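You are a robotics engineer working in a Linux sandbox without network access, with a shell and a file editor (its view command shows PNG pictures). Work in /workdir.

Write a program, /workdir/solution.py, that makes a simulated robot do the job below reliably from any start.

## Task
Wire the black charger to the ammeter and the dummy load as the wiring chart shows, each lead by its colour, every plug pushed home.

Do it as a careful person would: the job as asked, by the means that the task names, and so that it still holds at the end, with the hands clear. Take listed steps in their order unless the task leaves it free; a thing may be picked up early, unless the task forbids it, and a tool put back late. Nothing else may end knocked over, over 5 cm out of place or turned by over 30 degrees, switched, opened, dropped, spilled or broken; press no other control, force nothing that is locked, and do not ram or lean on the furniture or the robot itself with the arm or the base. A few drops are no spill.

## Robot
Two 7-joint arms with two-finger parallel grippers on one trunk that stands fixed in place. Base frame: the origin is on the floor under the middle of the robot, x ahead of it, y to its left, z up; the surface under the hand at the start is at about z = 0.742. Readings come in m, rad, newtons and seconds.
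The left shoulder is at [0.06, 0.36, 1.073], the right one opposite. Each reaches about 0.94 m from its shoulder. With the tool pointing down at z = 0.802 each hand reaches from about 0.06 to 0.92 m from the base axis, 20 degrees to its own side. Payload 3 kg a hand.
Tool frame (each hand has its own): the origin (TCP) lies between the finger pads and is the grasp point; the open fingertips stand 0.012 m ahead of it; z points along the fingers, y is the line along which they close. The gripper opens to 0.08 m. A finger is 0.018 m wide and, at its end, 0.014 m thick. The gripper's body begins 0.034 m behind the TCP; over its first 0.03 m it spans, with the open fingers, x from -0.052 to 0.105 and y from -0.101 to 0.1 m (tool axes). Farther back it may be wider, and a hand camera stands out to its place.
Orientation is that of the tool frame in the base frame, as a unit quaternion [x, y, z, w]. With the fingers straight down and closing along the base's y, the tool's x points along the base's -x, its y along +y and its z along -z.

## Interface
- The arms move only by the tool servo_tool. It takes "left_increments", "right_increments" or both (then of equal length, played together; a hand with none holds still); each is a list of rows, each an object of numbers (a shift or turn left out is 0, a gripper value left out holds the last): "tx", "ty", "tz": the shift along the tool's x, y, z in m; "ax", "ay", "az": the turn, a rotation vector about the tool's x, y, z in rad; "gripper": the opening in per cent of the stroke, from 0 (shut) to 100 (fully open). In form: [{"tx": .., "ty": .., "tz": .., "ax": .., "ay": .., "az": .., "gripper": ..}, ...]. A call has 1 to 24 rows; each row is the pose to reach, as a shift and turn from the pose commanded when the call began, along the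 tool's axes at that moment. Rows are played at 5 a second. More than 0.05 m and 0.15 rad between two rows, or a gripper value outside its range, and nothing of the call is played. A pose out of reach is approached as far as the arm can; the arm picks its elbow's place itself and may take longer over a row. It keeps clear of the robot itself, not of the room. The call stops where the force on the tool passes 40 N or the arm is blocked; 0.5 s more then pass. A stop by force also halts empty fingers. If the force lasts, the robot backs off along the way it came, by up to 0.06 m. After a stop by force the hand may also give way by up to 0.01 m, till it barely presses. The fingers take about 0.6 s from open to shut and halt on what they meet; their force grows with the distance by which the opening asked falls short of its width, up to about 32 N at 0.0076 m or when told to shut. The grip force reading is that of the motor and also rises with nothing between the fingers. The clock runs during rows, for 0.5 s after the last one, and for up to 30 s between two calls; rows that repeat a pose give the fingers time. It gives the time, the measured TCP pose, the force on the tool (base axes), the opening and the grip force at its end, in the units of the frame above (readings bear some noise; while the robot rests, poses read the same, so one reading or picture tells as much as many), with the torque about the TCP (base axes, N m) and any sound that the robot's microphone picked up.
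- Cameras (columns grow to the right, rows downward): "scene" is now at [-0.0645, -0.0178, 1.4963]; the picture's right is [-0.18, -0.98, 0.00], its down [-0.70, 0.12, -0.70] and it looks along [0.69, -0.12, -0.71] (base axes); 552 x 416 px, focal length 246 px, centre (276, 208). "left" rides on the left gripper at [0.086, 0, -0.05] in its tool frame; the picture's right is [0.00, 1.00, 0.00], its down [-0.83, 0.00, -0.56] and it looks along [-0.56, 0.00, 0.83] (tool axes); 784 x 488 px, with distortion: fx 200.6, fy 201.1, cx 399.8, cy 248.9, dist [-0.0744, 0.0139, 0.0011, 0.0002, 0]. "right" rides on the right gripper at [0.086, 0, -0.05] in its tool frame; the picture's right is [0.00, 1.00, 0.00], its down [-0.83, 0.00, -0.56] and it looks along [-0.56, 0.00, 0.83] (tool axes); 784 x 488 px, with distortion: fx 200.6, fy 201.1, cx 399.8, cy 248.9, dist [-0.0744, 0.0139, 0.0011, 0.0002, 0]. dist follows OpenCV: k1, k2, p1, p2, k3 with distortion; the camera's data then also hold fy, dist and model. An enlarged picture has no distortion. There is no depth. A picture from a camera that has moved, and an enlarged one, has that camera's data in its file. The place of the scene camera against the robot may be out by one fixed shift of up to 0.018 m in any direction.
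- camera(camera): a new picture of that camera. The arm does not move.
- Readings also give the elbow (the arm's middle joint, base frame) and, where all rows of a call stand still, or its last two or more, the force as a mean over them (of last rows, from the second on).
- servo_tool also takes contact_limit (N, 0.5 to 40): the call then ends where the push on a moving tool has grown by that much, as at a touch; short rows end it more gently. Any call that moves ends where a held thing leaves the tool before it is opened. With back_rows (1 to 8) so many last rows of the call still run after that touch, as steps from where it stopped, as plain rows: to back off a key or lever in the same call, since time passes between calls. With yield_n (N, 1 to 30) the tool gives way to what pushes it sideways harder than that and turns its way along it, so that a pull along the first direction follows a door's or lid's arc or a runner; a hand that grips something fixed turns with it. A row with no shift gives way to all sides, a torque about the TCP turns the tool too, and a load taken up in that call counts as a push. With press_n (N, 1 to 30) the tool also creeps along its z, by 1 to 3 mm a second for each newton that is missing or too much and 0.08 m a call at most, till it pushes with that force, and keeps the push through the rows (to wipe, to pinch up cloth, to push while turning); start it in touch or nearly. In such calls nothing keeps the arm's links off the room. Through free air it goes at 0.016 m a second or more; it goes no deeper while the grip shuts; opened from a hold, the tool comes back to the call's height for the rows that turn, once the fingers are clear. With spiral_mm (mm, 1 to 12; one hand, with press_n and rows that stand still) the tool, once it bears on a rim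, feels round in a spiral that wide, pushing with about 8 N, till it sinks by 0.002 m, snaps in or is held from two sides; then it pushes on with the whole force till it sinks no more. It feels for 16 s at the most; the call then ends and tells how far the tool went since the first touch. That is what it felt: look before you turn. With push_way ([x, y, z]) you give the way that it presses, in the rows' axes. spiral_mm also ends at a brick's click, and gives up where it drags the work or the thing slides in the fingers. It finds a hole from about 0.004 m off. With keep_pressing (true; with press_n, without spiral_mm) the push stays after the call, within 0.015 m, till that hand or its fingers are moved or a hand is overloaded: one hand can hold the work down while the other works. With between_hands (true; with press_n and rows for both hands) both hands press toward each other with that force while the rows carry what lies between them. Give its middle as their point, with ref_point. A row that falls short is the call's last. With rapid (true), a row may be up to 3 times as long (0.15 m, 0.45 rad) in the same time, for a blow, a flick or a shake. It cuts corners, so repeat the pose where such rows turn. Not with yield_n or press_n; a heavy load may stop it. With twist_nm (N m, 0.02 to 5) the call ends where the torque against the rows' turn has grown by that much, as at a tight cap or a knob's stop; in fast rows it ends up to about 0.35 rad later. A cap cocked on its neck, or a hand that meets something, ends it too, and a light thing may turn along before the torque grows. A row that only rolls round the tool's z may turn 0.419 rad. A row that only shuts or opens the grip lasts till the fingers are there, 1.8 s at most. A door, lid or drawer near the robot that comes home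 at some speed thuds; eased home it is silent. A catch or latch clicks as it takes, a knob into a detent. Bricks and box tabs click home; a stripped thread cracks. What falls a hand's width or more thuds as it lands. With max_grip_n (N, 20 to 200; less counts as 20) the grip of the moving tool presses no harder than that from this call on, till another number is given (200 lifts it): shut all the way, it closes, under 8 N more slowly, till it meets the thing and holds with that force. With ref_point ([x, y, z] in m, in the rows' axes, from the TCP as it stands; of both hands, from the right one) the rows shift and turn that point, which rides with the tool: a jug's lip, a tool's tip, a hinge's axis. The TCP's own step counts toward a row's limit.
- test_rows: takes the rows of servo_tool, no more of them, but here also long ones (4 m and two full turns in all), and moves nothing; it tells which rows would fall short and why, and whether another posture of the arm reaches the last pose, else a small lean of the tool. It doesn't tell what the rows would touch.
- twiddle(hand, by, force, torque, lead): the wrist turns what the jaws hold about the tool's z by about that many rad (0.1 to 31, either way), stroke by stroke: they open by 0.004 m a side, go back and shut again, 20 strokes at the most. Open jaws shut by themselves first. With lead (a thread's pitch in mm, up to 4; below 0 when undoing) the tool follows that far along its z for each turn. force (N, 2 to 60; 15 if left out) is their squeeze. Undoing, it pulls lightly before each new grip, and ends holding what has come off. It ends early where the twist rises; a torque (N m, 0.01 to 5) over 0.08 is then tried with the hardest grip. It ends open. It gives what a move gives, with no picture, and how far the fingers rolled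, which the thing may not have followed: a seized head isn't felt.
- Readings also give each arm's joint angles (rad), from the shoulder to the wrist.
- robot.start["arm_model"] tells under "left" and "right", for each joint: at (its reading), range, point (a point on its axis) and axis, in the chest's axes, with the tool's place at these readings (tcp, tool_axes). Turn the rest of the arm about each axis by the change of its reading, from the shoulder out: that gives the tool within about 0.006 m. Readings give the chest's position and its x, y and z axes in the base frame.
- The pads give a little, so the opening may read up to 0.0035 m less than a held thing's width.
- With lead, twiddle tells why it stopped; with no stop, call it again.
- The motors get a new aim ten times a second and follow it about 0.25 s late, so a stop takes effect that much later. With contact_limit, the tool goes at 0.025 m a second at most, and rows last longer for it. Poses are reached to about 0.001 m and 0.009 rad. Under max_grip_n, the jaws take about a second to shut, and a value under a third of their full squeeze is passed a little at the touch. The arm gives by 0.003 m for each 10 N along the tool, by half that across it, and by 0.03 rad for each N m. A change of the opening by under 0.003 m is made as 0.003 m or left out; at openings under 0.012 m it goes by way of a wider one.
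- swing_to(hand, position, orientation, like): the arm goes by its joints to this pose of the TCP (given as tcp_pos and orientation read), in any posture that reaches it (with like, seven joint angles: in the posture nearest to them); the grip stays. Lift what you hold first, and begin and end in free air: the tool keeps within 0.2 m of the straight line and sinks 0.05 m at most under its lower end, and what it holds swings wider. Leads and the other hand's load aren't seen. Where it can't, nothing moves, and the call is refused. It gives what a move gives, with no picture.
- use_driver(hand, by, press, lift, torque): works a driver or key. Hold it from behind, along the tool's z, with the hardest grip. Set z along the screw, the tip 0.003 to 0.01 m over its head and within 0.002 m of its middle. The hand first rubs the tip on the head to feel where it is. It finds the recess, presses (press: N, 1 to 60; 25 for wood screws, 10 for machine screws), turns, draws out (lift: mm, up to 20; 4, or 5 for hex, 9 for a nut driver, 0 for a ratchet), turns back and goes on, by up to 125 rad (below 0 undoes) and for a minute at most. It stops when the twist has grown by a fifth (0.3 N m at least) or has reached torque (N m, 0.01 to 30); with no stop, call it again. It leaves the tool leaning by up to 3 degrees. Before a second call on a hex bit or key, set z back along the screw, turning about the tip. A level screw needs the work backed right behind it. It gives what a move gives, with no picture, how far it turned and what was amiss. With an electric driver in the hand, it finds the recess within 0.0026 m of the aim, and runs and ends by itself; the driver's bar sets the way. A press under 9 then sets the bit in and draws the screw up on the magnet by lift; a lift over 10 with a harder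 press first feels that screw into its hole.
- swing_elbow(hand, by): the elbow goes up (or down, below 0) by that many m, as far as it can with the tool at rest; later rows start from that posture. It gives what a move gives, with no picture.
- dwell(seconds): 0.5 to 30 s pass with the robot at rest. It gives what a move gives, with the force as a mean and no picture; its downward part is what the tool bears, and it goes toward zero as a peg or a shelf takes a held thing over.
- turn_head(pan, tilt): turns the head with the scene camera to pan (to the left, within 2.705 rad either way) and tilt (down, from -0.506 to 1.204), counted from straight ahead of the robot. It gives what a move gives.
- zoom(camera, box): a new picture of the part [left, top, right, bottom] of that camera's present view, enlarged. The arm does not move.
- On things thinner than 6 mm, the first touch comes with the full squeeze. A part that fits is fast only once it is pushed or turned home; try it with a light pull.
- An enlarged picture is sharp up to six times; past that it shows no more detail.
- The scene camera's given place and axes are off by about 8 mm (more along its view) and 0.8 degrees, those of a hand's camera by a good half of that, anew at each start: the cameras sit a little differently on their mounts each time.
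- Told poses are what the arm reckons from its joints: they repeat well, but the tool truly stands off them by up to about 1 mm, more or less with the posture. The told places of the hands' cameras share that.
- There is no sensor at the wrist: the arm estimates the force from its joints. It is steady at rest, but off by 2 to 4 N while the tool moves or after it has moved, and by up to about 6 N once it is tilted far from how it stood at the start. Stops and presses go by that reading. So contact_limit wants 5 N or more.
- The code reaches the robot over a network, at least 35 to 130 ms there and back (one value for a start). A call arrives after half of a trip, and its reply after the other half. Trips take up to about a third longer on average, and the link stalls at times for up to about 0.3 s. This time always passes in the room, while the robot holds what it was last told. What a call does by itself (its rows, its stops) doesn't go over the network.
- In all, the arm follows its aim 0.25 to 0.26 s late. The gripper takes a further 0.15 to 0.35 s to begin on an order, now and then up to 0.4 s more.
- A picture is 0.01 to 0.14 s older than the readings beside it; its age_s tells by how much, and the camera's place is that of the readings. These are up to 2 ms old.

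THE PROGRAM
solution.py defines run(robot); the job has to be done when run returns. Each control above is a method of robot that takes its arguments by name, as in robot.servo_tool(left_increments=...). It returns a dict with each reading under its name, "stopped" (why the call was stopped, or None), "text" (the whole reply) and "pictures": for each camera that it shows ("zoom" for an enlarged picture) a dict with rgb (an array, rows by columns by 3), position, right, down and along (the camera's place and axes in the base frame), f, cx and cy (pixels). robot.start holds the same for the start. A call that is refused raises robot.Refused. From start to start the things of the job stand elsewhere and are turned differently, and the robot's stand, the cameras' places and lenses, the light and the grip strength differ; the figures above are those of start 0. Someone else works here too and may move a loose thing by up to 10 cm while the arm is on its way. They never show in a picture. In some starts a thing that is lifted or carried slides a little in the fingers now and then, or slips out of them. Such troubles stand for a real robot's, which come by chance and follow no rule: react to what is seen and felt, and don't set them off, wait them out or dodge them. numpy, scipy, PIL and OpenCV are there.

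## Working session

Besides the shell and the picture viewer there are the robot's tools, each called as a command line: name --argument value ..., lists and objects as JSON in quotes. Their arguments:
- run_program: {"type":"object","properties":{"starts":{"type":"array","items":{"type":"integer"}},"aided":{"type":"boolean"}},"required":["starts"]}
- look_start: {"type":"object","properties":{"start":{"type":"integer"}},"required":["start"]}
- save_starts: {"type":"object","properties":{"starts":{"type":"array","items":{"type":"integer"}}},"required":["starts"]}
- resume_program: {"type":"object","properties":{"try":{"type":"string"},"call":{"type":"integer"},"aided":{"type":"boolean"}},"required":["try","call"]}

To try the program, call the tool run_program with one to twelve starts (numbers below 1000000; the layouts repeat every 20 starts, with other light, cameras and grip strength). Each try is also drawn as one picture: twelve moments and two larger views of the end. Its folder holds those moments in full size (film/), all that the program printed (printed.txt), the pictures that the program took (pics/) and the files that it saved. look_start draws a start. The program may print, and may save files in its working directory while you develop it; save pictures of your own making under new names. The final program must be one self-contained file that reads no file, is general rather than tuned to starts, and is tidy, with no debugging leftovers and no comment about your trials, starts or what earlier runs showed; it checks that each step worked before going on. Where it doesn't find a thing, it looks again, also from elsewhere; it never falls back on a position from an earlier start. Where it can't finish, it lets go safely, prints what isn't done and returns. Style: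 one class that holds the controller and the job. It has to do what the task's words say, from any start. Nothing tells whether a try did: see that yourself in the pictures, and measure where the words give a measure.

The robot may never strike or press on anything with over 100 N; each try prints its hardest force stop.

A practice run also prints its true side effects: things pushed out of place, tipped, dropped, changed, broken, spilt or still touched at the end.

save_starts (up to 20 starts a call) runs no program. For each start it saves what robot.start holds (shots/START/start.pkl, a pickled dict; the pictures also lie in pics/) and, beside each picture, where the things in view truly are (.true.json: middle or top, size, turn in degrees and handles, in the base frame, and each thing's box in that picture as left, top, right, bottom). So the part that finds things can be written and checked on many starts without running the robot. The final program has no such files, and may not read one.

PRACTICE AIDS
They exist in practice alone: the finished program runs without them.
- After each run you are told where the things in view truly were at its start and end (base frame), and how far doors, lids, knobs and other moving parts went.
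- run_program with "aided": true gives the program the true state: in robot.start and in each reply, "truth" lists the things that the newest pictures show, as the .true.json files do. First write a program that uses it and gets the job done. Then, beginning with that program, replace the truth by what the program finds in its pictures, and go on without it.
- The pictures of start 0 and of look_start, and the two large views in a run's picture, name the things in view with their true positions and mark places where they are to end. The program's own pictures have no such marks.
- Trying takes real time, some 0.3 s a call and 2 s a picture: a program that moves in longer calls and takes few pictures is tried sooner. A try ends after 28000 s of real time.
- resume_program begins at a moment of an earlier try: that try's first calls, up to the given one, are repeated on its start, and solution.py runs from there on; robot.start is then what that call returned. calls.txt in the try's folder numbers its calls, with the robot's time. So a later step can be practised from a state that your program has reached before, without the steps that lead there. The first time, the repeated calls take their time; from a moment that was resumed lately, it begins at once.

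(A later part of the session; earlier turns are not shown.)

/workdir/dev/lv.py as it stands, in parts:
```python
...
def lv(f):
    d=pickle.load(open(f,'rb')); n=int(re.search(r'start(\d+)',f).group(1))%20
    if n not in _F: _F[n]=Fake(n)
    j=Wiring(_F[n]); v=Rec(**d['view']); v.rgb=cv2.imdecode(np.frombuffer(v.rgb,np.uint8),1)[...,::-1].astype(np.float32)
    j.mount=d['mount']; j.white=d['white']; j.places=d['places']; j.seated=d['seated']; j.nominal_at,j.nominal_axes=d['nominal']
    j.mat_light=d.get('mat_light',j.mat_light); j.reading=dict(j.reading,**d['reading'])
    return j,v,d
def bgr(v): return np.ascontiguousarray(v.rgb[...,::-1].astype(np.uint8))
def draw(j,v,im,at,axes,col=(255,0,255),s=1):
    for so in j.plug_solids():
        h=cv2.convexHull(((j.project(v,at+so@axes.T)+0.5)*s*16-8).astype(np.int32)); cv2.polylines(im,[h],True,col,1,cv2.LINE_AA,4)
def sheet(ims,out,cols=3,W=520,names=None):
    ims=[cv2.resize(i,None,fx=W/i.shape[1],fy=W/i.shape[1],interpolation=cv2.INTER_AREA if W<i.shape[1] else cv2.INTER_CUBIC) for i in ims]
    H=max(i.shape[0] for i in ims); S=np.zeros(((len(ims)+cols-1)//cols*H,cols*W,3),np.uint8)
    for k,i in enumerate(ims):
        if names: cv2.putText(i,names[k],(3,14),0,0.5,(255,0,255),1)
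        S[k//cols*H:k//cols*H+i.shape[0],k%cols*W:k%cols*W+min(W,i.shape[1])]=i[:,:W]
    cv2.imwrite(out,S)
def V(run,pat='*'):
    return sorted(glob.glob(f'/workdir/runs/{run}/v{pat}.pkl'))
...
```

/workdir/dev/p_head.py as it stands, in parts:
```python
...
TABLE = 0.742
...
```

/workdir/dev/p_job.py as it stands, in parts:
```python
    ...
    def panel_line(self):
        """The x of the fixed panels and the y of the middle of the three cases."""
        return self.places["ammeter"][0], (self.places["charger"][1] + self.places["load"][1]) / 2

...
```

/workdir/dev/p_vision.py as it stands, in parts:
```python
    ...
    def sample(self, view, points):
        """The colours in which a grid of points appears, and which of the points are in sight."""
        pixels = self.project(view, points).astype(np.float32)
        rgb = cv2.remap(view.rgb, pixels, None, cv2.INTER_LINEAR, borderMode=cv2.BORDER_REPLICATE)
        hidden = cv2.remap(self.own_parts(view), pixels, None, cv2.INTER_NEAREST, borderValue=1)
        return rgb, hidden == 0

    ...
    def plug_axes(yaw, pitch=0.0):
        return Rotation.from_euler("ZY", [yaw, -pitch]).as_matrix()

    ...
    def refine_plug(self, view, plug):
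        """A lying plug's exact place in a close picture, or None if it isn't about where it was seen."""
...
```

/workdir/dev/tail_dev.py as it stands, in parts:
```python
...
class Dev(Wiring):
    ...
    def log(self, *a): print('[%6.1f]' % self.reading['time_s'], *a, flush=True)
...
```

run_program --starts '[1,8]' --aided true

```text
start 1: the program ran to its end; ended at 494 s after 279 calls; force stops 6, the hardest at 47 N; side effects: none; picture: runs/010_start1/film.png
truly, at the start (base frame, m): red test lead middle [0.475, -0.313, 0.744]; red banana plug middle [0.482, -0.163, 0.748], turned -92.0 degrees; red banana plug middle [0.527, -0.172, 0.748], turned -70.0 degrees; black test lead middle [0.52, -0.341, 0.745]; black banana plug middle [0.582, -0.205, 0.748], turned -39.0 degrees; black banana plug middle [0.621, -0.23, 0.748], turned -105.0 degrees; yellow test lead middle [0.579, 0.077, 0.744]; yellow banana plug middle [0.572, -0.073, 0.748], turned -83.0 degrees; yellow banana plug middle [0.618, -0.068, 0.748], turned -84.0 degrees; green test lead middle [0.421, 0.141, 0.742]; green banana plug middle [0.447, -0.007, 0.748], turned -65.0 degrees; green banana plug middle [0.491, 0.008, 0.748], turned -2.0 degrees; nut spinner middle [0.6, 0.312, 0.757], turned 0.0 degrees; brown return box left front ear middle [0.507, -0.5, 0.741], turned to -0.0 degrees (shut 90.0, open 0.0); brown return box left side middle [0.576, -0.499, 0.741], turned to 0.0 degrees (shut 90.0, open 0.0); tested charger middle [0.825, 0.115, 0.786], turned -83.0 degrees
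truly, at the end (base frame, m): red test lead middle [0.584, -0.126, 0.756]; red banana plug middle [0.695, 0.054, 0.784], turned 118.0 degrees; red banana plug middle [0.636, -0.188, 0.748], turned 98.0 degrees; black test lead middle [0.638, -0.123, 0.768]; black banana plug middle [0.693, -0.294, 0.783], turned -129.0 degrees; black banana plug middle [0.689, 0.098, 0.784], turned 106.0 degrees; yellow test lead middle [0.592, -0.211, 0.758]; yellow banana plug middle [0.693, -0.099, 0.784], turned 70.0 degrees; yellow banana plug middle [0.691, -0.206, 0.783], turned 87.0 degrees; green test lead middle [0.587, -0.059, 0.761]; green banana plug middle [0.693, -0.25, 0.784], turned -90.0 degrees; green banana plug middle [0.684, 0.142, 0.784], turned 97.0 degrees; brown return box inner wall middle [0.463, -0.6, 0.741], turned to 0.0 degrees (shut 90.0, open 0.0); brown return box left front ear middle [0.507, -0.5, 0.741], turned to -0.0 degrees (shut 90.0, open 0.0); brown return box wall top middle [0.485, -0.6, 0.741], turned to -0.0 degrees (shut 90.0, open 0.0); brown return box front wall middle [0.508, -0.6, 0.741], turned to -0.0 degrees (shut 90.0, open 0.0)
truly, parts that move: brown return box left front ear turns from 90 (shut) to 0 (open) degrees: -0 at the start, -0 to -0 on the way, -0 at the end; brown return box left side turns from 90 (shut) to 0 (open) degrees: 0 at the start, 0 to 0 on the way, 0 at the end; brown return box left back ear turns from 90 (shut) to 0 (open) degrees: 0 at the start, 0 to 0 on the way, 0 at the end; brown return box left lid wing turns from 90 (shut) to 0 (open) degrees: 0 at the start, 0 to 0 on the way, 0 at the end; brown return box inner wall turns from 90 (shut) to 0 (open) degrees: 0 at the start, 0 to 0 on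 the way, 0 at the end; brown return box wall top turns from 90 (shut) to 0 (open) degrees: -0 at the start, -0 to -0 on the way, -0 at the end; brown return box front wall turns from 90 (shut) to 0 (open) degrees: -0 at the start, -0 to -0 on the way, -0 at the end





















































































































































































































































































































































































































































































































































































































































































































































































































































































































































































































































































































































































































































































































































































































































































































































































































































































































































































































































































































































































































































































































































































































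










































































































































































































































































































































































end

start 8: the program ran to its end; ended at 554 s after 287 calls; force stops 0; side effects: none; picture: runs/010_start8/film.png
truly, at the start (base frame, m): red test lead middle [0.405, -0.127, 0.744]; red banana plug middle [0.392, 0.023, 0.748], turned -93.0 degrees; red banana plug middle [0.438, 0.02, 0.748], turned -95.0 degrees; black test lead middle [0.59, -0.233, 0.744]; black banana plug middle [0.509, -0.106, 0.748], turned -72.0 degrees; black banana plug middle [0.551, -0.088, 0.748], turned -74.0 degrees; yellow test lead middle [0.62, 0.238, 0.744]; yellow banana plug middle [0.508, 0.138, 0.748], turned -129.0 degrees; yellow banana plug middle [0.544, 0.109, 0.748], turned -130.0 degrees; green test lead middle [0.497, 0.397, 0.744]; green banana plug middle [0.498, 0.247, 0.748], turned -88.0 degrees; green banana plug middle [0.544, 0.254, 0.748], turned -84.0 degrees; tested charger middle [0.725, 0.246, 0.786], turned -86.0 degrees; nut spinner middle [0.556, 0.452, 0.758], turned 1.0 degrees; brown return box left side middle [0.526, -0.349, 0.741], turned to 0.0 degrees (shut 90.0, open 0.0); brown return box left back ear middle [0.593, -0.35, 0.741], turned to 0.0 degrees (shut 90.0, open 0.0)
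truly, at the end (base frame, m): red test lead middle [0.55, 0.096, 0.76]; red banana plug middle [0.643, 0.099, 0.784], turned -90.0 degrees; red banana plug middle [0.615, 0.202, 0.784], turned 92.0 degrees; black test lead middle [0.554, 0.049, 0.767]; black banana plug middle [0.643, -0.144, 0.784], turned -118.0 degrees; black banana plug middle [0.615, 0.246, 0.784], turned 95.0 degrees; yellow test lead middle [0.564, 0.178, 0.754]; yellow banana plug middle [0.643, 0.051, 0.784], turned 175.0 degrees; yellow banana plug middle [0.543, 0.108, 0.748], turned 165.0 degrees; green test lead middle [0.566, 0.117, 0.769]; green banana plug middle [0.643, -0.1, 0.784], turned 93.0 degrees; green banana plug middle [0.614, 0.29, 0.784], turned 94.0 degrees; brown return box inner wall middle [0.413, -0.45, 0.741], turned to 0.0 degrees (shut 90.0, open 0.0); brown return box right front ear middle [0.457, -0.55, 0.741], turned to -0.0 degrees (shut 90.0, open 0.0); brown return box wall top middle [0.435, -0.45, 0.741], turned to 0.0 degrees (shut 90.0, open 0.0); blue bus bar middle [0.479, 0.557, 0.755], turned 92.0 degrees
truly, parts that move: brown return box left side turns from 90 (shut) to 0 (open) degrees: 0 at the start, 0 to 0 on the way, 0 at the end; brown return box left back ear turns from 90 (shut) to 0 (open) degrees: 0 at the start, 0 to 0 on the way, 0 at the end; brown return box inner wall turns from 90 (shut) to 0 (open) degrees: 0 at the start, 0 to 0 on the way, 0 at the end; brown return box right front ear turns from 90 (shut) to 0 (open) degrees: -0 at the start, -0 to -0 on the way, -0 at the end; brown return box wall top turns from 90 (shut) to 0 (open) degrees: -0 at the start, -0 to -0 on the way, 0 at the end; brown return box front wall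 turns from 90 (shut) to 0 (open) degrees: -0 at the start, -0 to -0 on the way, -0 at the end; brown return box left front ear turns from 90 (shut) to 0 (open) degrees: -0 at the start, -0 to -0 on the way, -0 at the end; brown return box left lid wing turns from 90 (shut) to 0 (open) degrees: 0 at the start, 0 to 0 on the way, 0 at the end








































































































































































































































































































































































































































































































































































































































































































































































































































































































































































































































































































































































































































































































































































































































































































































































































































































































































































































































































































































































































































































































































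























































































































































































































































































































































































































































end
```

```bash
cd /workdir; cat > dev/log.sh <<'E'
#!/bin/bash
# log.sh run [from] [count]
grep -v '^$' /workdir/runs/$1/printed.txt | sed -e 's/the \(left\|right\) tool went since the first touch: /went /; s/ | stopped in row [0-9]* ([a-z ]*): it sank and bears again, or is held from two sides/ sank/; s/stopped in row \([0-9]*\) ([a-z ]*): the force on the tool changed by as much as was asked/TOUCH row \1/; s/\.0,/,/g; s/\.0\]/]/g; s/  */ /g' | cut -c1-${W:-230} | tail -n +${2:-1} | head -${3:-200}
E
chmod +x dev/log.sh; dev/log.sh 010_start1
```

```text
[ 6] devices {'charger': array([0.6939, 0.0938, 0.784 , 0.1373]), 'ammeter': array([ 0.7015, -0.0793, 0.784 , 0.0205]), 'load': array([ 0.7038, -0.2552, 0.784 , 0.0113])}
[ 41.5] calibrated {'charger': array([0.6988, 0.0985, 0.7832, 0.1258]), 'ammeter': array([ 0.7047, -0.0756, 0.7837, 0.0025]), 'load': array([ 0.7049, -0.2503, 0.7844, 0.0071])} {'left': array([-0.0039, 0.0015, -0.0008, -0.0004, 0.
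[ 41.5] n 53 rms mm [0.3005 0.2075] max 0.9898937694250902
[ 43.8] look 0 r(0.484,-0.155,78|0.07 e3) r(0.530,-0.163,78|0.07 e3) y(0.619,-0.080,-83|0.10 e0) y(0.574,-0.085,-83|0.10 e0) b(0.627,-0.222,58|0.17 e2) b(0.587,-0.197,60|0.18 e2) g(0.451,-0.018,-70|0.08 e0) g(0.495,-0.003,-69|0.14
[ 50.2] MOVE wire black right charger cost 0.27 [[0.615, -0.241, 0.758, 58.415, 31, 0], [0.676, 0.096, 0.792, 7.21, 31, 0]] 6.7s
[ 54.6] landing 0.000 clutter 0.15
[ 61.6] picked err [ 1.5 -1.1] hold [22.096 -8.9 31.0612] w 0.0124 grip 30.3
[ 66.4] hold was [22.096 -8.9 31.0612] true [22. -9.2 29.9] -0.2 w 0.0124
[ 68.5] * went [0.0117, 0.0015, 0.0004] | heard: snap sank
[ 73] INSERT snapped True off [1.8 1.2 0.8] F [-4.2 -3.3 -2.6]
[ 81.1] look 0 r(0.525,-0.132,84|0.06 e3) r(0.485,-0.154,79|0.07 e3) y(0.620,-0.079,-83|0.09 e0) y(0.574,-0.085,-83|0.10 e1) b(0.592,-0.158,10|0.18 e1) g(0.452,-0.018,-69|0.09 e1) g(0.495,-0.003,-69|0.12 e0) []
[ 81.1] MOVE wire black right load cost 0.24 [[0.571, -0.162, 0.758, 10.487, 27, 0], [0.683, -0.294, 0.794, 0.407, 27, 0]] 1.7s
[ 86.9] landing 0.020 clutter 0.22
[ 100.2] picked err [ 1.6 -1.5] hold [21.7573 -9.2 27.1428] w 0.0124 grip 30.3
[ 103.2] hold was [21.7573 -9.2 27.1428] true [21.4 -9.3 28.1] 0.4 w 0.0124
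[ 106.3] * went [0.0114, 0.0001, 0.0001] | heard: snap sank
[ 111.2] INSERT snapped True off [0.7 0.2 0.3] F [-4. -1.9 -0.6]
[ 119.3] swing [-0.199, -0.663, -0.279, 2.724, -0.195, 1.07, -0.328]
[ 128.1] look 0 r(0.583,-0.190,123|0.06 e4) r(0.484,-0.155,65|0.07 e3) y(0.620,-0.079,-83|0.09 e1) y(0.575,-0.084,-82|0.09 e1) g(0.452,-0.018,-69|0.09 e1) g(0.495,-0.003,-70|0.13 e0) []
[ 132.8] MOVE wire yellow left ammeter cost 0.44 [[0.572, -0.062, 0.758, -82.973, 31, 0], [0.682, -0.1, 0.793, 0.143, 31, 0]] 5.6s
[ 138.4] landing 0.035 clutter 0.15
[ 149.6] picked err [ 0.1 -1. ] hold [22.891 -9.3 30.8171] w 0.0124 grip 29.9
[ 153.4] hold was [22.891 -9.3 30.8171] true [ 21.9 -10.3 30.9] -0.0 w 0.0124
[ 154.6] * went [0.0114, -0.0003, 0.0005] | heard: snap sank
[ 159.1] INSERT snapped True off [1. 0.3 0.8] F [-2.7 -0.5 -1.1]
[ 167.2] look 0 r(0.582,-0.191,123|0.07 e4) r(0.483,-0.155,64|0.09 e3) y(0.618,-0.080,-87|0.19 e1) g(0.451,-0.018,-70|0.08 e1) g(0.495,-0.003,-70|0.10 e0) []
[ 172.4] swing [-0.199, -0.661, -0.279, 2.723, -0.192, 1.07, -0.328]
[ 177.8] MOVE rake yellow right cost 0.35 [[0.643, -0.055, 0.757, 0.143, 12, 0], [0.598, -0.055, 0.757, 0.143, 12, 0]] 12.9s
[ 192.8] look 0 r(0.484,-0.155,65|0.07 e3) r(0.589,-0.187,118|0.08 e4) y(0.574,-0.078,-112|0.16 e1) g(0.452,-0.018,-69|0.09 e1) g(0.495,-0.003,-69|0.11 e0) []
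[ 197.4] MOVE relay yellow left cost 0.59 [[0.578, -0.069, 0.757, -112.111, -20, 0], [0.558, -0.129, 0.757, -45, -20, 0]] 3.8s
[ 202.8] landing 0.015 clutter 0.12
[ 214.2] picked err [-0.7 -0.5] hold [ 9.924 -9.1 -19.9984] w 0.0124 grip 30.3
[ 218] * TOUCH row 5
[ 226.7] look 0 r(0.483,-0.155,65|0.08 e3) r(0.589,-0.188,118|0.08 e5) y(0.564,-0.138,-55|0.16 e1) g(0.451,-0.018,-70|0.09 e1) g(0.495,-0.003,-69|0.14 e0) []
[ 232.5] MOVE wire yellow right load cost 0.71 [[0.552, -0.12, 0.758, -55.484, 27, 0], [0.683, -0.206, 0.794, 0.407, 27, 0]] 6.4s
[ 236.5] landing 0.010 clutter 0.15
[ 246.5] picked err [-1. -1.5] hold [21.603 -8.9 27.1077] w 0.0124 grip 30.0
[ 249.4] hold was [21.603 -8.9 27.1077] true [20. -9.5 27.1] 0.3 w 0.0124
[ 250.7] * went [0.0114, 0.0003, 0.0002] | heard: snap sank
[ 254.9] INSERT snapped True off [ 2. 0. -0.1] F [-4.5 -1.6 -2.6]
[ 263.1] look 0 r(0.484,-0.155,65|0.07 e2) r(0.588,-0.184,117|0.37 e1) g(0.451,-0.018,-71|0.09 e1) g(0.495,-0.003,-69|0.12 e0) []
[ 263.1] MOVE wire red right charger cost 0.30 [[0.475, -0.174, 0.758, 65.32, 27, 0], [0.683, 0.052, 0.792, 7.21, 27, 0]] 1.3s
[ 268.5] landing 0.010 clutter 0.15
[ 278.2] picked err [ 1.9 -0.7] hold [21.7281 -9.3 27.0174] w 0.0124 grip 30.0
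[ 282.6] hold was [21.7281 -9.3 27.0174] true [21.6 -9.6 27. ] -0.4 w 0.0124
[ 284.7] * went [0.0123, 0.0013, 0.0002] | heard: snap sank
[ 289.2] INSERT snapped True off [2.5 1.1 1. ] F [-0.3 -0.5 -1.8]
[ 297.4] look 0 r(0.631,-0.178,105|0.34 e2) g(0.452,-0.018,-70|0.08 e1) g(0.495,-0.003,-70|0.12 e0) []
[ 297.4] MOVE rake red right cost 0.31 [[0.655, -0.202, 0.758, 0.407, 33, 0], [0.596, -0.203, 0.758, 0.407, 33, 0]] 1.0s
[ 304.1] * stops so far: 1, the hardest at 45 N | stopped in row 2 (right hand): the force on the tool passed its limit at 45 N (the readings are from after the
Trying again: the right arm stopped in row 2 (right hand): the force on the tool passed its limit at 45 N (the readings are from after the stop); the commanded pose is now the measured one
[ 304.9] * stops so far: 1, the hardest at 45 N
[ 307.5] * stops so far: 1, the hardest at 45 N
[ 309.4] * stops so far: 1, the hardest at 45 N
[ 314] * stops so far: 1, the hardest at 45 N
[ 318.3] look 0 r(0.633,-0.179,103|0.33 e2) g(0.452,-0.018,-70|0.08 e1) g(0.495,-0.003,-69|0.12 e1) []
[ 318.3] MOVE rake red right cost 0.31 [[0.656, -0.203, 0.758, 0.407, 33, 0], [0.596, -0.203, 0.758, 0.407, 33, 0]] 1.3s
[ 318.3] * stops so far: 1, the hardest at 45 N
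[ 322.6] * stops so far: 1, the hardest at 45 N
[ 323.5] * stops so far: 1, the hardest at 45 N
[ 324.5] * stops so far: 2, the hardest at 45 N | stopped in row 2 (right hand): the force on the tool passed its limit at 42 N (the readings are from after the
Trying again: the right arm stopped in row 2 (right hand): the force on the tool passed its limit at 42 N (the readings are from after the stop); the commanded pose is now the measured one
[ 325.4] * stops so far: 2, the hardest at 45 N
[ 326.9] * stops so far: 2, the hardest at 45 N
[ 329] * stops so far: 2, the hardest at 45 N
[ 331.2] * stops so far: 2, the hardest at 45 N
[ 332.9] * stops so far: 2, the hardest at 45 N
[ 335.8] look 0 r(0.633,-0.178,103|0.32 e2) g(0.452,-0.018,-70|0.08 e1) g(0.495,-0.003,-70|0.12 e0) []
[ 335.8] MOVE rake red right cost 0.29 [[0.663, -0.202, 0.758, 0.407, 20, 0], [0.599, -0.202, 0.758, 0.407, 20, 0]] 0.9s
[ 335.8] * stops so far: 2, the hardest at 45 N
[ 340.2] * stops so far: 3, the hardest at 45 N | stopped in row 2 (right hand): the force on the tool passed its limit at 44 N (the readings are from after the
Trying again: the right arm stopped in row 2 (right hand): the force on the tool passed its limit at 44 N (the readings are from after the stop); the commanded pose is now the measured one
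[ 341.2] * stops so far: 3, the hardest at 45 N
[ 342.7] * stops so far: 3, the hardest at 45 N | TOUCH row 9
[ 345.2] * stops so far: 3, the hardest at 45 N
[ 346.5] * stops so far: 3, the hardest at 45 N
[ 348.3] * stops so far: 3, the hardest at 45 N
[ 351.2] look 0 r(0.634,-0.178,101|0.34 e2) g(0.452,-0.018,-70|0.09 e1) g(0.495,-0.003,-69|0.13 e0) []
[ 351.2] MOVE rake red right cost 0.28 [[0.662, -0.202, 0.758, 0.407, 27, 0], [0.597, -0.202, 0.758, 0.407, 27, 0]] 0.9s
[ 351.2] * stops so far: 3, the hardest at 45 N
[ 355.7] * stops so far: 3, the hardest at 45 N
[ 356.6] * stops so far: 4, the hardest at 47 N | stopped in row 2 (right hand): the force on the tool passed its limit at 47 N (the readings are from after the
Trying again: the right arm stopped in row 2 (right hand): the force on the tool passed its limit at 47 N (the readings are from after the stop); the commanded pose is now the measured one
[ 357.5] * stops so far: 4, the hardest at 47 N
[ 359.6] * stops so far: 4, the hardest at 47 N
[ 361.3] * stops so far: 4, the hardest at 47 N
[ 364.1] look 0 r(0.635,-0.177,100|0.34 e2) g(0.452,-0.018,-70|0.09 e1) g(0.495,-0.002,-70|0.13 e0) []
[ 364.1] MOVE rake red right cost 0.28 [[0.661, -0.201, 0.758, 0.407, 27, 0], [0.597, -0.202, 0.758, 0.407, 27, 0]] 1.0s
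[ 364.1] * stops so far: 4, the hardest at 47 N
[ 368.5] * stops so far: 4, the hardest at 47 N
[ 369.4] * stops so far: 5, the hardest at 47 N | stopped in row 2 (right hand): the force on the tool passed its limit at 43 N (the readings are from after the
Trying again: the right arm stopped in row 2 (right hand): the force on the tool passed its limit at 43 N (the readings are from after the stop); the commanded pose is now the measured one
[ 370.3] * stops so far: 5, the hardest at 47 N
[ 371.8] * stops so far: 5, the hardest at 47 N | TOUCH row 9
[ 374.3] * stops so far: 5, the hardest at 47 N
[ 375.6] * stops so far: 5, the hardest at 47 N
[ 377.3] * stops so far: 5, the hardest at 47 N
[ 380.8] look 0 r(0.635,-0.178,102|0.33 e3) g(0.452,-0.018,-70|0.09 e1) g(0.495,-0.003,-70|0.13 e1) []
[ 380.8] MOVE rake red right cost 0.28 [[0.662, -0.202, 0.758, 0.407, 33, 0], [0.596, -0.202, 0.758, 0.407, 33, 0]] 0.9s
[ 380.8] * stops so far: 5, the hardest at 47 N
[ 385.3] * stops so far: 5, the hardest at 47 N
[ 386.2] * stops so far: 6, the hardest at 47 N | stopped in row 2 (right hand): the force on the tool passed its limit at 44 N (the readings are from after the
Trying again: the right arm stopped in row 2 (right hand): the force on the tool passed its limit at 44 N (the readings are from after the stop); the commanded pose is now the measured one
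[ 387.2] * stops so far: 6, the hardest at 47 N
[ 389.9] * stops so far: 6, the hardest at 47 N
[ 391.6] * stops so far: 6, the hardest at 47 N
[ 396.2] * stops so far: 6, the hardest at 47 N
[ 400.5] look 0 r(0.635,-0.178,101|0.34 e1) g(0.452,-0.018,-70|0.09 e1) g(0.495,-0.003,-69|0.13 e0) []
[ 400.5] no move for red
[ 400.5] * stops so far: 6, the hardest at 47 N
[ 404.5] MOVE wire green left charger cost 0.40 [[0.488, 0.018, 0.758, -69.862, 27, 0], [0.672, 0.139, 0.792, 7.21, 27, 0]] 4.3s
[ 404.5] * stops so far: 6, the hardest at 47 N
[ 409.7] landing 0.005 clutter 0.10
[ 409.7] * stops so far: 6, the hardest at 47 N
[ 412.6] * stops so far: 6, the hardest at 47 N
[ 414.5] * stops so far: 6, the hardest at 47 N
[ 415.5] * stops so far: 6, the hardest at 47 N
[ 417.2] * stops so far: 6, the hardest at 47 N
[ 418.1] * stops so far: 6, the hardest at 47 N
[ 419.5] * stops so far: 6, the hardest at 47 N
[ 421.2] picked err [-0.6 -0.5] hold [21.9326 -9.3 27.1588] w 0.0124 grip 30.0
[ 421.2] * stops so far: 6, the hardest at 47 N
[ 424.8] hold was [21.9326 -9.3 27.1588] true [21.8 -9.5 27.1] 0.7 w 0.0124
[ 424.8] * stops so far: 6, the hardest at 47 N
[ 425.9] * stops so far: 6, the hardest at 47 N
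[ 426.9] * stops so far: 6, the hardest at 47 N
[ 427.8] * went [0.0123, 0.0014, 0.0001] | heard: snap | stops so far: 6, the hardest at 47 N sank
[ 432.5] INSERT snapped True off [2.7 0.6 0.6] F [-3.4 -0.2 -2.3]
[ 432.5] * stops so far: 6, the hardest at 47 N
[ 434.7] * stops so far: 6, the hardest at 47 N
[ 435.8] * stops so far: 6, the hardest at 47 N
[ 437.5] * stops so far: 6, the hardest at 47 N
[ 440.5] look 0 r(0.635,-0.179,100|0.29 e3) g(0.452,-0.018,-67|0.08 e0) []
[ 440.5] no move for red
[ 440.5] MOVE wire green left load cost 1.37 [[0.443, 0.002, 0.758, -67.139, 31, 0], [0.682, -0.246, 0.792, 0.407, 31, -29]] 0.8s
[ 440.5] * stops so far: 6, the hardest at 47 N
[ 445.3] landing 0.010 clutter 0.16
[ 445.3] * stops so far: 6, the hardest at 47 N
[ 448] * stops so far: 6, the hardest at 47 N
[ 449.1] * stops so far: 6, the hardest at 47 N
[ 450.9] * stops so far: 6, the hardest at 47 N
[ 452] * stops so far: 6, the hardest at 47 N
[ 453.3] * stops so far: 6, the hardest at 47 N
[ 455.1] picked err [-0.1 -0.4] hold [22.4642 -9.1 30.8727] w 0.0124 grip 30.1
[ 455.1] * stops so far: 6, the hardest at 47 N
[ 459.8] hold was [22.4642 -9.1 30.8727] true [22. -9.3 29.5] 0.3 w 0.0124
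[ 459.8] * stops so far: 6, the hardest at 47 N
[ 461.2] * stops so far: 6, the hardest at 47 N
[ 462.2] * stops so far: 6, the hardest at 47 N
[ 463.1] * went [0.0111, 0.0001, 0.0005] | heard: snap | stops so far: 6, the hardest at 47 N sank
[ 467.4] INSERT snapped True off [ 0.9 0. -0.3] F [-3. 0. -3.]
[ 467.4] * stops so far: 6, the hardest at 47 N
[ 469.5] * stops so far: 6, the hardest at 47 N
[ 470.7] * stops so far: 6, the hardest at 47 N
[ 472.4] * stops so far: 6, the hardest at 47 N
[ 476.3] look 0 r(0.634,-0.179,102|0.31 e2) []
[ 476.3] no move for red
[ 476.3] * stops so far: 6, the hardest at 47 N
[ 478.8] look 1 r(0.635,-0.181,100|0.12 e4) [([0.827, 0.115, 0.786], -83.0)]
[ 478.8] no move for red
[ 478.8] * stops so far: 6, the hardest at 47 N
[ 482.2] look 2 r(0.633,-0.178,100|0.31 e1) []
[ 482.2] no move for red
[ 482.2] * stops so far: 6, the hardest at 47 N
[ 484.8] look 3 r(0.633,-0.179,105|0.33 e2) []
[ 484.8] no move for red
[ 484.8] * stops so far: 6, the hardest at 47 N
[ 487.2] look 4 r(0.634,-0.179,99|0.11 e3) [([0.827, 0.115, 0.786], -83.0)]
[ 487.2] no move for red
[ 487.2] * stops so far: 6, the hardest at 47 N
[ 489.5] look 5 r(0.634,-0.179,103|0.32 e2) []
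[ 489.5] no move for red
[ 489.5] * stops so far: 6, the hardest at 47 N
end
```

```bash
cd /workdir; cat > dev/log.sh <<'E'
#!/bin/bash
# log.sh run [from] [count]
grep -v '^$' /workdir/runs/$1/printed.txt | sed -e 's/stops so far: [0-9]*, the hardest at [0-9]* N\( | \)\?//; s/the \(left\|right\) tool went since the first touch: /went /; s/stopped in row [0-9]* ([a-z ]*): it sank and bears again, or is held from two sides/sank/; s/stopped in row \([0-9]*\) ([a-z ]*): the force on the tool changed by as much as was asked/TOUCH row \1/; s/\.0,/,/g; s/\.0\]/]/g; s/  */ /g; s/(the readings.*//; s/ \[\]$//' | grep -v '\* *$' | grep -v "${X:-^zzz}" | cut -c1-${W:-200} | tail -n +${2:-1} | head -${3:-200}
E
X='landing\|went.*snap\|swing\|picked' dev/log.sh 010_start8 2; ls runs/010_start1 | grep 'ov.pkl' | tr '\n' ' '; ls runs/010_start8 | grep 'ov.pkl' | tr '\n' ' '
```

```text
[ 41.9] calibrated {'charger': array([0.5974, 0.238 , 0.7839, 0.0672]), 'ammeter': array([ 0.6544, 0.0752, 0.7839, -0.0017]), 'load': array([ 0.6547, -0.0999, 0.7841, 0.0044])} {'left': array([ 0.0005
[ 41.9] n 56 rms mm [0.1627 0.1729] max 0.5164494335463323
[ 44.3] look 0 r(0.392,0.033,86|0.06 e2) r(0.439,0.030,85|0.06 e2) y(0.538,0.101,-128|0.08 e1) y(0.502,0.130,-128|0.08 e1) b(0.506,-0.097,112|0.18 e2) b(0.547,-0.078,114|0.18 e1) g(0.500,0.237,-80|0.1
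[ 49.8] MOVE wire red right charger cost 0.43 [[0.437, 0.008, 0.758, 85.699, 27, 0], [0.579, 0.193, 0.793, 3.847, 27, 0]] 5.1s
[ 69.8] hold was [22.1198 -8.8 27.0149] true [23.4 -9.8 27. ] -0.4 w 0.0122
[ 75.8] INSERT snapped True off [ 2.3 -1.5 0.5] F [-0.5 -2.9 -1. ]
[ 84.5] look 0 r(0.393,0.034,76|0.07 e2) y(0.538,0.101,-128|0.09 e1) b(0.506,-0.097,113|0.16 e2) b(0.548,-0.078,113|0.21 e2) g(0.500,0.237,-80|0.16 e2) g(0.545,0.245,-80|0.21 e2) [([0.727, 0.246, 0.78
[ 84.5] MOVE wire red right ammeter cost 0.68 [[0.388, 0.012, 0.758, 76.228, 31, 0], [0.632, 0.097, 0.793, -0.099, 31, 16]] 2.1s
[ 107] hold was [22.8378 -8.9 30.7825] true [22.9 -9.2 30.6] 0.8 w 0.0122
[ 112.7] INSERT snapped True off [ 0.3 -0.3 -0.3] F [-3.4 -2.5 -2.2]
[ 121.4] look 0 y(0.537,0.100,-129|0.11 e0) y(0.502,0.130,-127|0.12 e1) b(0.506,-0.097,112|0.15 e2) b(0.548,-0.079,113|0.21 e2) g(0.499,0.237,-80|0.16 e2) g(0.545,0.244,-81|0.20 e2) [([0.727, 0.246, 0
[ 121.4] MOVE wire black right load cost 0.59 [[0.515, -0.117, 0.758, 112.905, 27, 0], [0.633, -0.144, 0.793, 0.251, 27, 0]] 1.7s
[ 144.6] hold was [21.9112 -9. 27.0491] true [ 21.7 -10.1 23. ] 0.3 w 0.0122
[ 152.5] INSERT snapped True off [ 0. -0.1 0.1] F [-2.4 -2. -0.5]
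[ 161.2] look 0 y(0.502,0.130,-128|0.11 e1) y(0.537,0.101,-129|0.12 e1) b(0.548,-0.079,114|0.22 e2) g(0.500,0.238,-80|0.18 e2) g(0.545,0.245,-81|0.20 e2) [([0.727, 0.246, 0.786], -86.0)]
[ 172.3] MOVE relay black left cost 0.31 [[0.551, -0.087, 0.757, -65.851, 25, 0], [0.508, -0.117, 0.757, -135, 25, 0]] 14.7s
Trying again: the black plug doesn't lie as it was seen
[ 187.3] look 0 y(0.537,0.100,-128|0.10 e0) y(0.502,0.130,-129|0.11 e1) b(0.547,-0.078,113|0.18 e1) g(0.545,0.244,-80|0.17 e2) g(0.499,0.237,-81|0.18 e1)
[ 187.3] MOVE relay black left cost 0.34 [[0.551, -0.086, 0.757, -66.087, 25, 0], [0.506, -0.084, 0.757, -158, 25, 0]] 1.9s
Trying again: the black plug doesn't lie as it was seen
[ 201.8] look 0 y(0.537,0.100,-128|0.10 e0) y(0.502,0.130,-128|0.10 e1) b(0.548,-0.078,114|0.17 e1) g(0.500,0.237,-80|0.15 e2) g(0.545,0.244,-81|0.17 e2)
[ 201.8] MOVE relay black left cost 0.31 [[0.551, -0.086, 0.757, -65.908, 25, 0], [0.508, -0.117, 0.757, -135, 25, 0]] 1.7s
Trying again: the black plug doesn't lie as it was seen
[ 216.7] look 0 y(0.502,0.130,-128|0.11 e1) y(0.536,0.100,-130|0.12 e0) b(0.548,-0.078,114|0.19 e2) g(0.545,0.244,-81|0.18 e2) g(0.500,0.237,-80|0.18 e1)
[ 221.6] MOVE rake black right cost 0.28 [[0.584, -0.101, 0.757, 0.251, 12, 0], [0.539, -0.101, 0.757, 0.251, 12, 0]] 4.6s
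[ 237.2] look 0 y(0.502,0.130,-128|0.11 e1) y(0.537,0.101,-128|0.12 e1) b(0.514,-0.076,114|0.13 e2) g(0.500,0.238,-80|0.16 e2) g(0.545,0.245,-80|0.19 e2) [([0.727, 0.246, 0.786], -86.0)]
[ 237.2] MOVE wire black right charger cost 0.70 [[0.523, -0.096, 0.758, 114.586, 27, 0], [0.576, 0.237, 0.793, 3.847, 27, 0]] 1.4s
[ 261.5] hold was [21.6482 -8.9 27.0174] true [21.4 -9.6 22.9] 0.4 w 0.0122
[ 263.9] * went [0.0137, -0.001, 0.0005] | sank
[ 267.8] * heard: snap
[ 270.4] INSERT snapped True off [ 6.4 1.4 -0.9] F [-26.4 -5.7 0.8]
[ 279.5] look 0 y(0.502,0.130,-128|0.14 e2) y(0.537,0.101,-129|0.18 e1) g(0.500,0.237,-80|0.17 e2) g(0.545,0.244,-80|0.19 e2) [([0.73, 0.247, 0.786], -86.0)]
[ 284.3] MOVE rake green left cost 0.18 [[0.564, 0.27, 0.758, 3.847, 27, 0], [0.488, 0.265, 0.758, 3.847, 27, 0]] 4.8s
[ 303.4] look 0 y(0.537,0.101,-128|0.14 e1) y(0.502,0.130,-128|0.16 e1)
[ 303.4] MOVE relay yellow left cost 0.67 [[0.508, 0.138, 0.757, -128.459, -20, 0], [0.465, 0.163, 0.757, -22, -20, 0]] 1.5s
[ 340.6] look 0 y(0.467,0.149,-29|0.16 e2) g(0.451,0.243,-126|0.45 e6)
[ 340.6] MOVE wire yellow left ammeter cost 0.15 [[0.448, 0.159, 0.758, -29.464, 27, 0], [0.633, 0.051, 0.793, -0.099, 27, 0]] 1.6s
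[ 361] hold was [21.6787 -8.9 26.93 ] true [23.8 -7.1 32.4] -0.2 w 0.0122
[ 368.2] INSERT snapped True off [ 0.8 -0.5 0.1] F [ 1.9 -1. 2.1]
[ 386.8] look 0
[ 390] look 1 [([0.73, 0.247, 0.786], -86.0)]
[ 393.9] look 2 g(0.450,0.241,-119|0.30 e5) g(0.474,0.272,42|0.43 e6)
[ 393.9] MOVE relay green left cost 0.78 [[0.458, 0.256, 0.756, -119.758, 8, 0], [0.419, 0.195, 0.756, -22, 8, 0]] 1.3s
Trying again: there is no room to grip the green plug
[ 411] look 0
[ 414.1] look 1 [([0.73, 0.247, 0.786], -86.0)]
[ 418] look 2 g(0.450,0.243,-121|0.31 e6)
[ 418] MOVE relay green left cost 0.73 [[0.459, 0.257, 0.756, -121.737, 8, 0], [0.422, 0.201, 0.756, -45, 8, 0]] 1.1s
[ 441.2] * TOUCH row 5
[ 449.9] look 0 g(0.428,0.187,-73|0.12 e1) g(0.452,0.278,-105|0.13 e1)
[ 449.9] MOVE wire green left load cost 0.39 [[0.422, 0.208, 0.758, -73.952, 27, 0], [0.633, -0.1, 0.793, 0.251, 27, 0]] 1.0s
[ 471.4] hold was [21.7235 -9.1 27.2565] true [22.3 -9.3 26.9] -0.1 w 0.0122
[ 478] INSERT snapped True off [-0.4 -0.7 -0. ] F [ 1.9 -0.1 1.8]
[ 487.1] look 0 g(0.466,0.221,-143|0.13 e1)
[ 487.1] MOVE wire green left charger cost 1.17 [[0.482, 0.232, 0.757, -143.587, 15, 0], [0.576, 0.281, 0.792, 3.847, 15, 0]] 0.7s
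[ 511.6] hold was [18.7915 -8.3 14.6863] true [15. -7.8 13.5] 0.7 w 0.0122
[ 523] INSERT snapped True off [37. 6.7 -1.7] F [ 3.5 -1.4 1.4]
[ 534.9] look 0
[ 537.8] look 1 [([0.753, 0.247, 0.786], -90.0)]
[ 541.4] look 2
[ 544.5] look 3
[ 547.4] look 4 [([0.753, 0.247, 0.786], -90.0)]
[ 550] look 5
end
v013_ov.pkl v017_ov.pkl v021_ov.pkl v025_ov.pkl v027_ov.pkl v030_ov.pkl v034_ov.pkl v038_ov.pkl v040_ov.pkl v042_ov.pkl v044_ov.pkl v046_ov.pkl v048_ov.pkl v050_ov.pkl v054_ov.pkl v057_ov.pkl v058_ov.pkl v059_ov.pkl v060_ov.pkl v061_ov.pkl v062_ov.pkl v013_ov.pkl v017_ov.pkl v021_ov.pkl v025_ov.pkl v028_ov.pkl v031_ov.pkl v034_ov.pkl v036_ov.pkl v040_ov.pkl v042_ov.pkl v045_ov.pkl v049_ov.pkl v051_ov.pkl v053_ov.pkl v056_ov.pkl v058_ov.pkl v060_ov.pkl v063_ov.pkl v067_ov.pkl v071_ov.pkl v072_ov.pkl v073_ov.pkl v074_ov.pkl v075_ov.pkl v076_ov.pkl 
```

```bash
cd /workdir/dev; cat > ov.py <<'E'
from lv import *
# ov.py run cols W n n n : rectified-ish crops of overviews, turned so the panels are on top
run=sys.argv[1]; ims=[];names=[]
for n in sys.argv[4:]:
    f=V(run,'%03d_*'%int(n))[0]; j,v,d=lv(f); x,y=j.panel_line()
    xs=np.arange(x+0.08,x-0.36,-0.001); ys=np.arange(y+0.42,y-0.42,-0.001)
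    g=np.stack(np.meshgrid(xs,ys,TABLE+0.005,indexing='ij'),-1)[:,:,0]
    ims.append(np.clip(j.sample(v,g)[0][...,::-1]*1.25,0,255).astype(np.uint8).copy()); names.append(f.split('/')[-1][:-4])
sheet(ims,'/workdir/pics/s.png',int(sys.argv[2]),int(sys.argv[3]),names)
E
python3 ov.py 010_start8 3 530 13 21 25 40 42 45 49 51 53 63 67 71
```

```text
(no output)
```

View /workdir/pics/s.png

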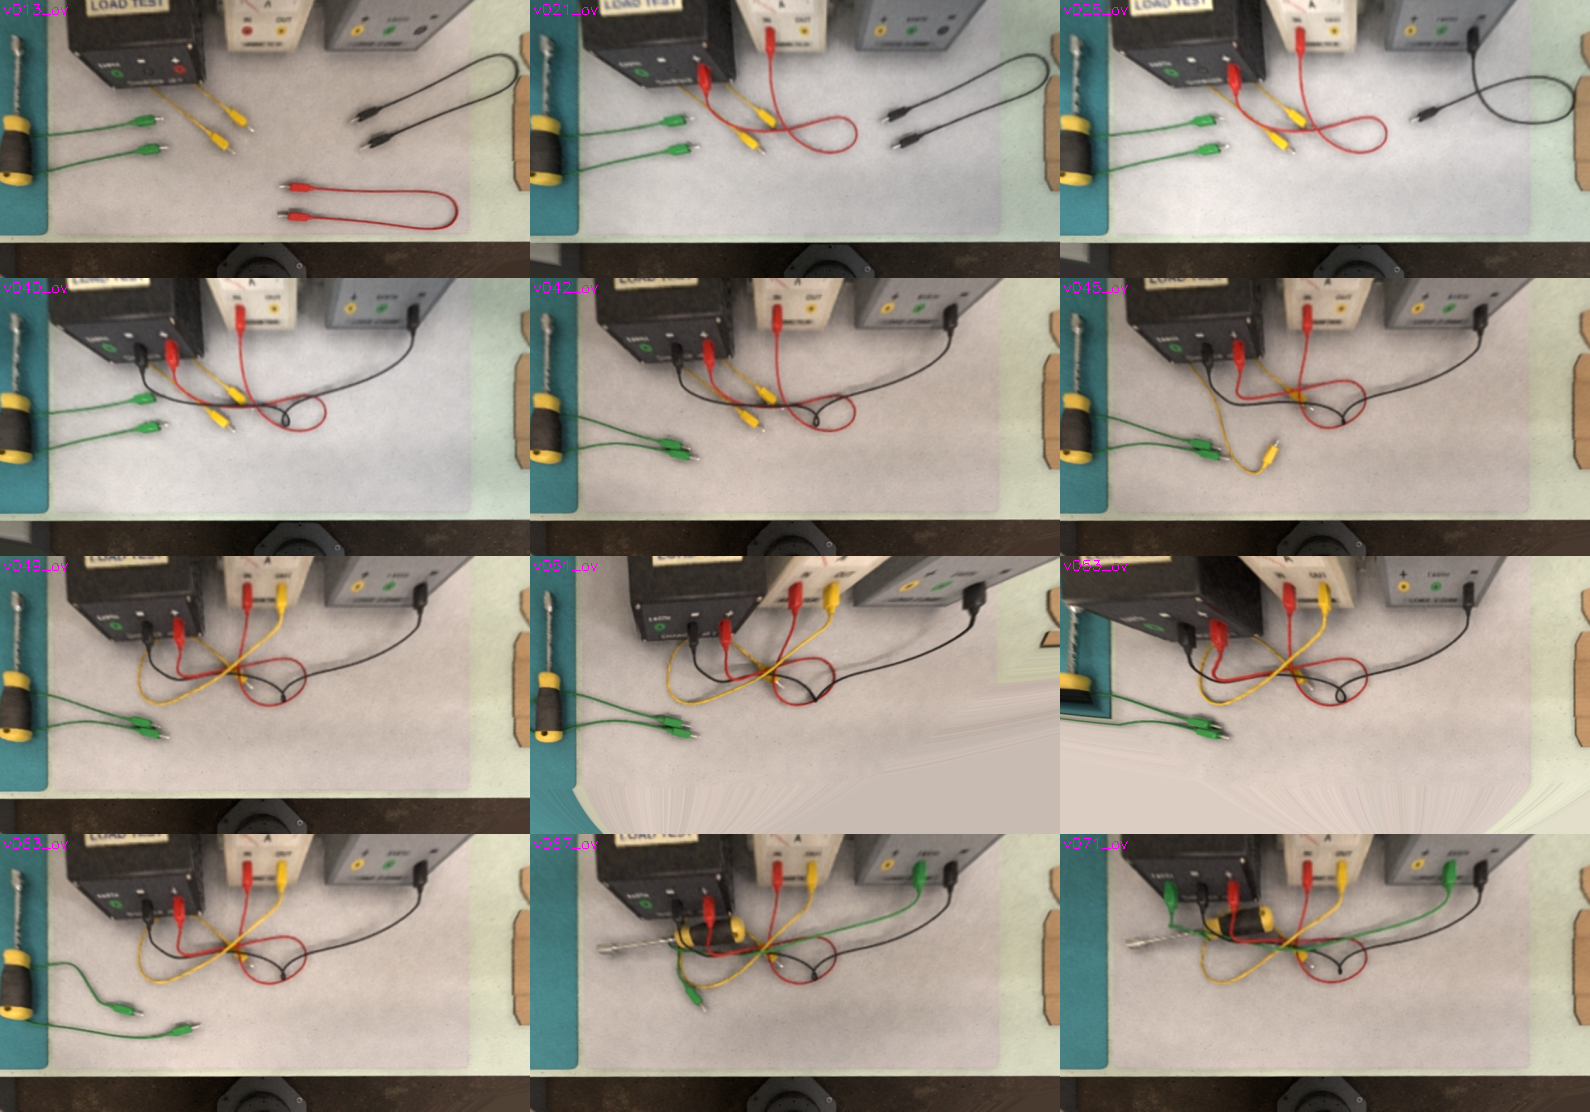

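```bash
cd /workdir/dev; cat > t1.py <<'E'
from lv import *
ims=[];names=[]
for f in V('010_start8','*pickZ')[3:7]+V('010_start1','*pickZ')[:4]:
    j,v,d=lv(f); im=bgr(v); p=Rec(**d['plug'])
    draw(j,v,im,p.at,j.plug_axes(p.yaw),(255,255,0))
    q=j.refine_plug(v,p); print(f[-14:],p,q)
    if q: draw(j,v,im,q.at,j.plug_axes(q.yaw))
    ims+= [im]; names.append(f[-14:-4])
for f in V('010_start8','*holdZ')+V('010_start1','*holdZ'):
    j,v,d=lv(f)
    if d['colour'] in('black',): ims.append(bgr(v)); names.append(f[-14:-4])
sheet(ims,'/workdir/pics/s.png',3,530,names)
E
python3 t1.py | cut -c1-260
```

```text
v027_pickZ.pkl namespace(colour='black', at=array([ 0.5477, -0.0787,  0.7485]), yaw=np.float64(1.9922678327471246), misfit=0.18937972012782833, doubt=0.21815306369090817) namespace(colour='black', at=array([ 0.5614, -0.1134,  0.7485]), yaw=np.float64(-1.145408
v030_pickZ.pkl namespace(colour='black', at=array([ 0.5473, -0.0776,  0.7485]), yaw=np.float64(1.9881652493595965), misfit=0.16581803344972398, doubt=0.17852968358285692) namespace(colour='black', at=array([ 0.5615, -0.1132,  0.7485]), yaw=np.float64(-1.146284
v033_pickZ.pkl namespace(colour='black', at=array([ 0.5475, -0.0782,  0.7485]), yaw=np.float64(1.9912801573947503), misfit=0.16365791915860228, doubt=0.17095543204751068) namespace(colour='black', at=array([ 0.5594, -0.1084,  0.7485]), yaw=np.float64(-1.139094
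v038_pickZ.pkl namespace(colour='black', at=array([ 0.5139, -0.076 ,  0.7485]), yaw=np.float64(1.9999023747552593), misfit=0.11577920346444834, doubt=0.12593882112687815) namespace(colour='black', at=array([ 0.513 , -0.0753,  0.7485]), yaw=np.float64(1.9931290
v015_pickZ.pkl namespace(colour='black', at=array([ 0.6267, -0.2217,  0.7485]), yaw=np.float64(1.019535074663608), misfit=0.16441191715345818, doubt=0.1708578376208349) namespace(colour='black', at=array([ 0.6286, -0.2214,  0.7485]), yaw=np.float64(1.008973531
v019_pickZ.pkl namespace(colour='black', at=array([ 0.5924, -0.1577,  0.7485]), yaw=np.float64(0.1830379666559625), misfit=0.17983737815541792, doubt=0.1818124406449275) namespace(colour='black', at=array([ 0.594 , -0.1588,  0.7485]), yaw=np.float64(0.14623081
v023_pickZ.pkl namespace(colour='yellow', at=array([ 0.5746, -0.0842,  0.7485]), yaw=np.float64(-1.4481525857360262), misfit=0.07675816416368797, doubt=0.09219738840685203) namespace(colour='yellow', at=array([ 0.5734, -0.0855,  0.7485]), yaw=np.float64(-1.458
v029_pickZ.pkl namespace(colour='yellow', at=array([ 0.574 , -0.0785,  0.7485]), yaw=np.float64(-1.9566973994740051), misfit=0.14483566241956747, doubt=0.15757023649908103) namespace(colour='yellow', at=array([ 0.5716, -0.079 ,  0.7485]), yaw=np.float64(-1.992
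```

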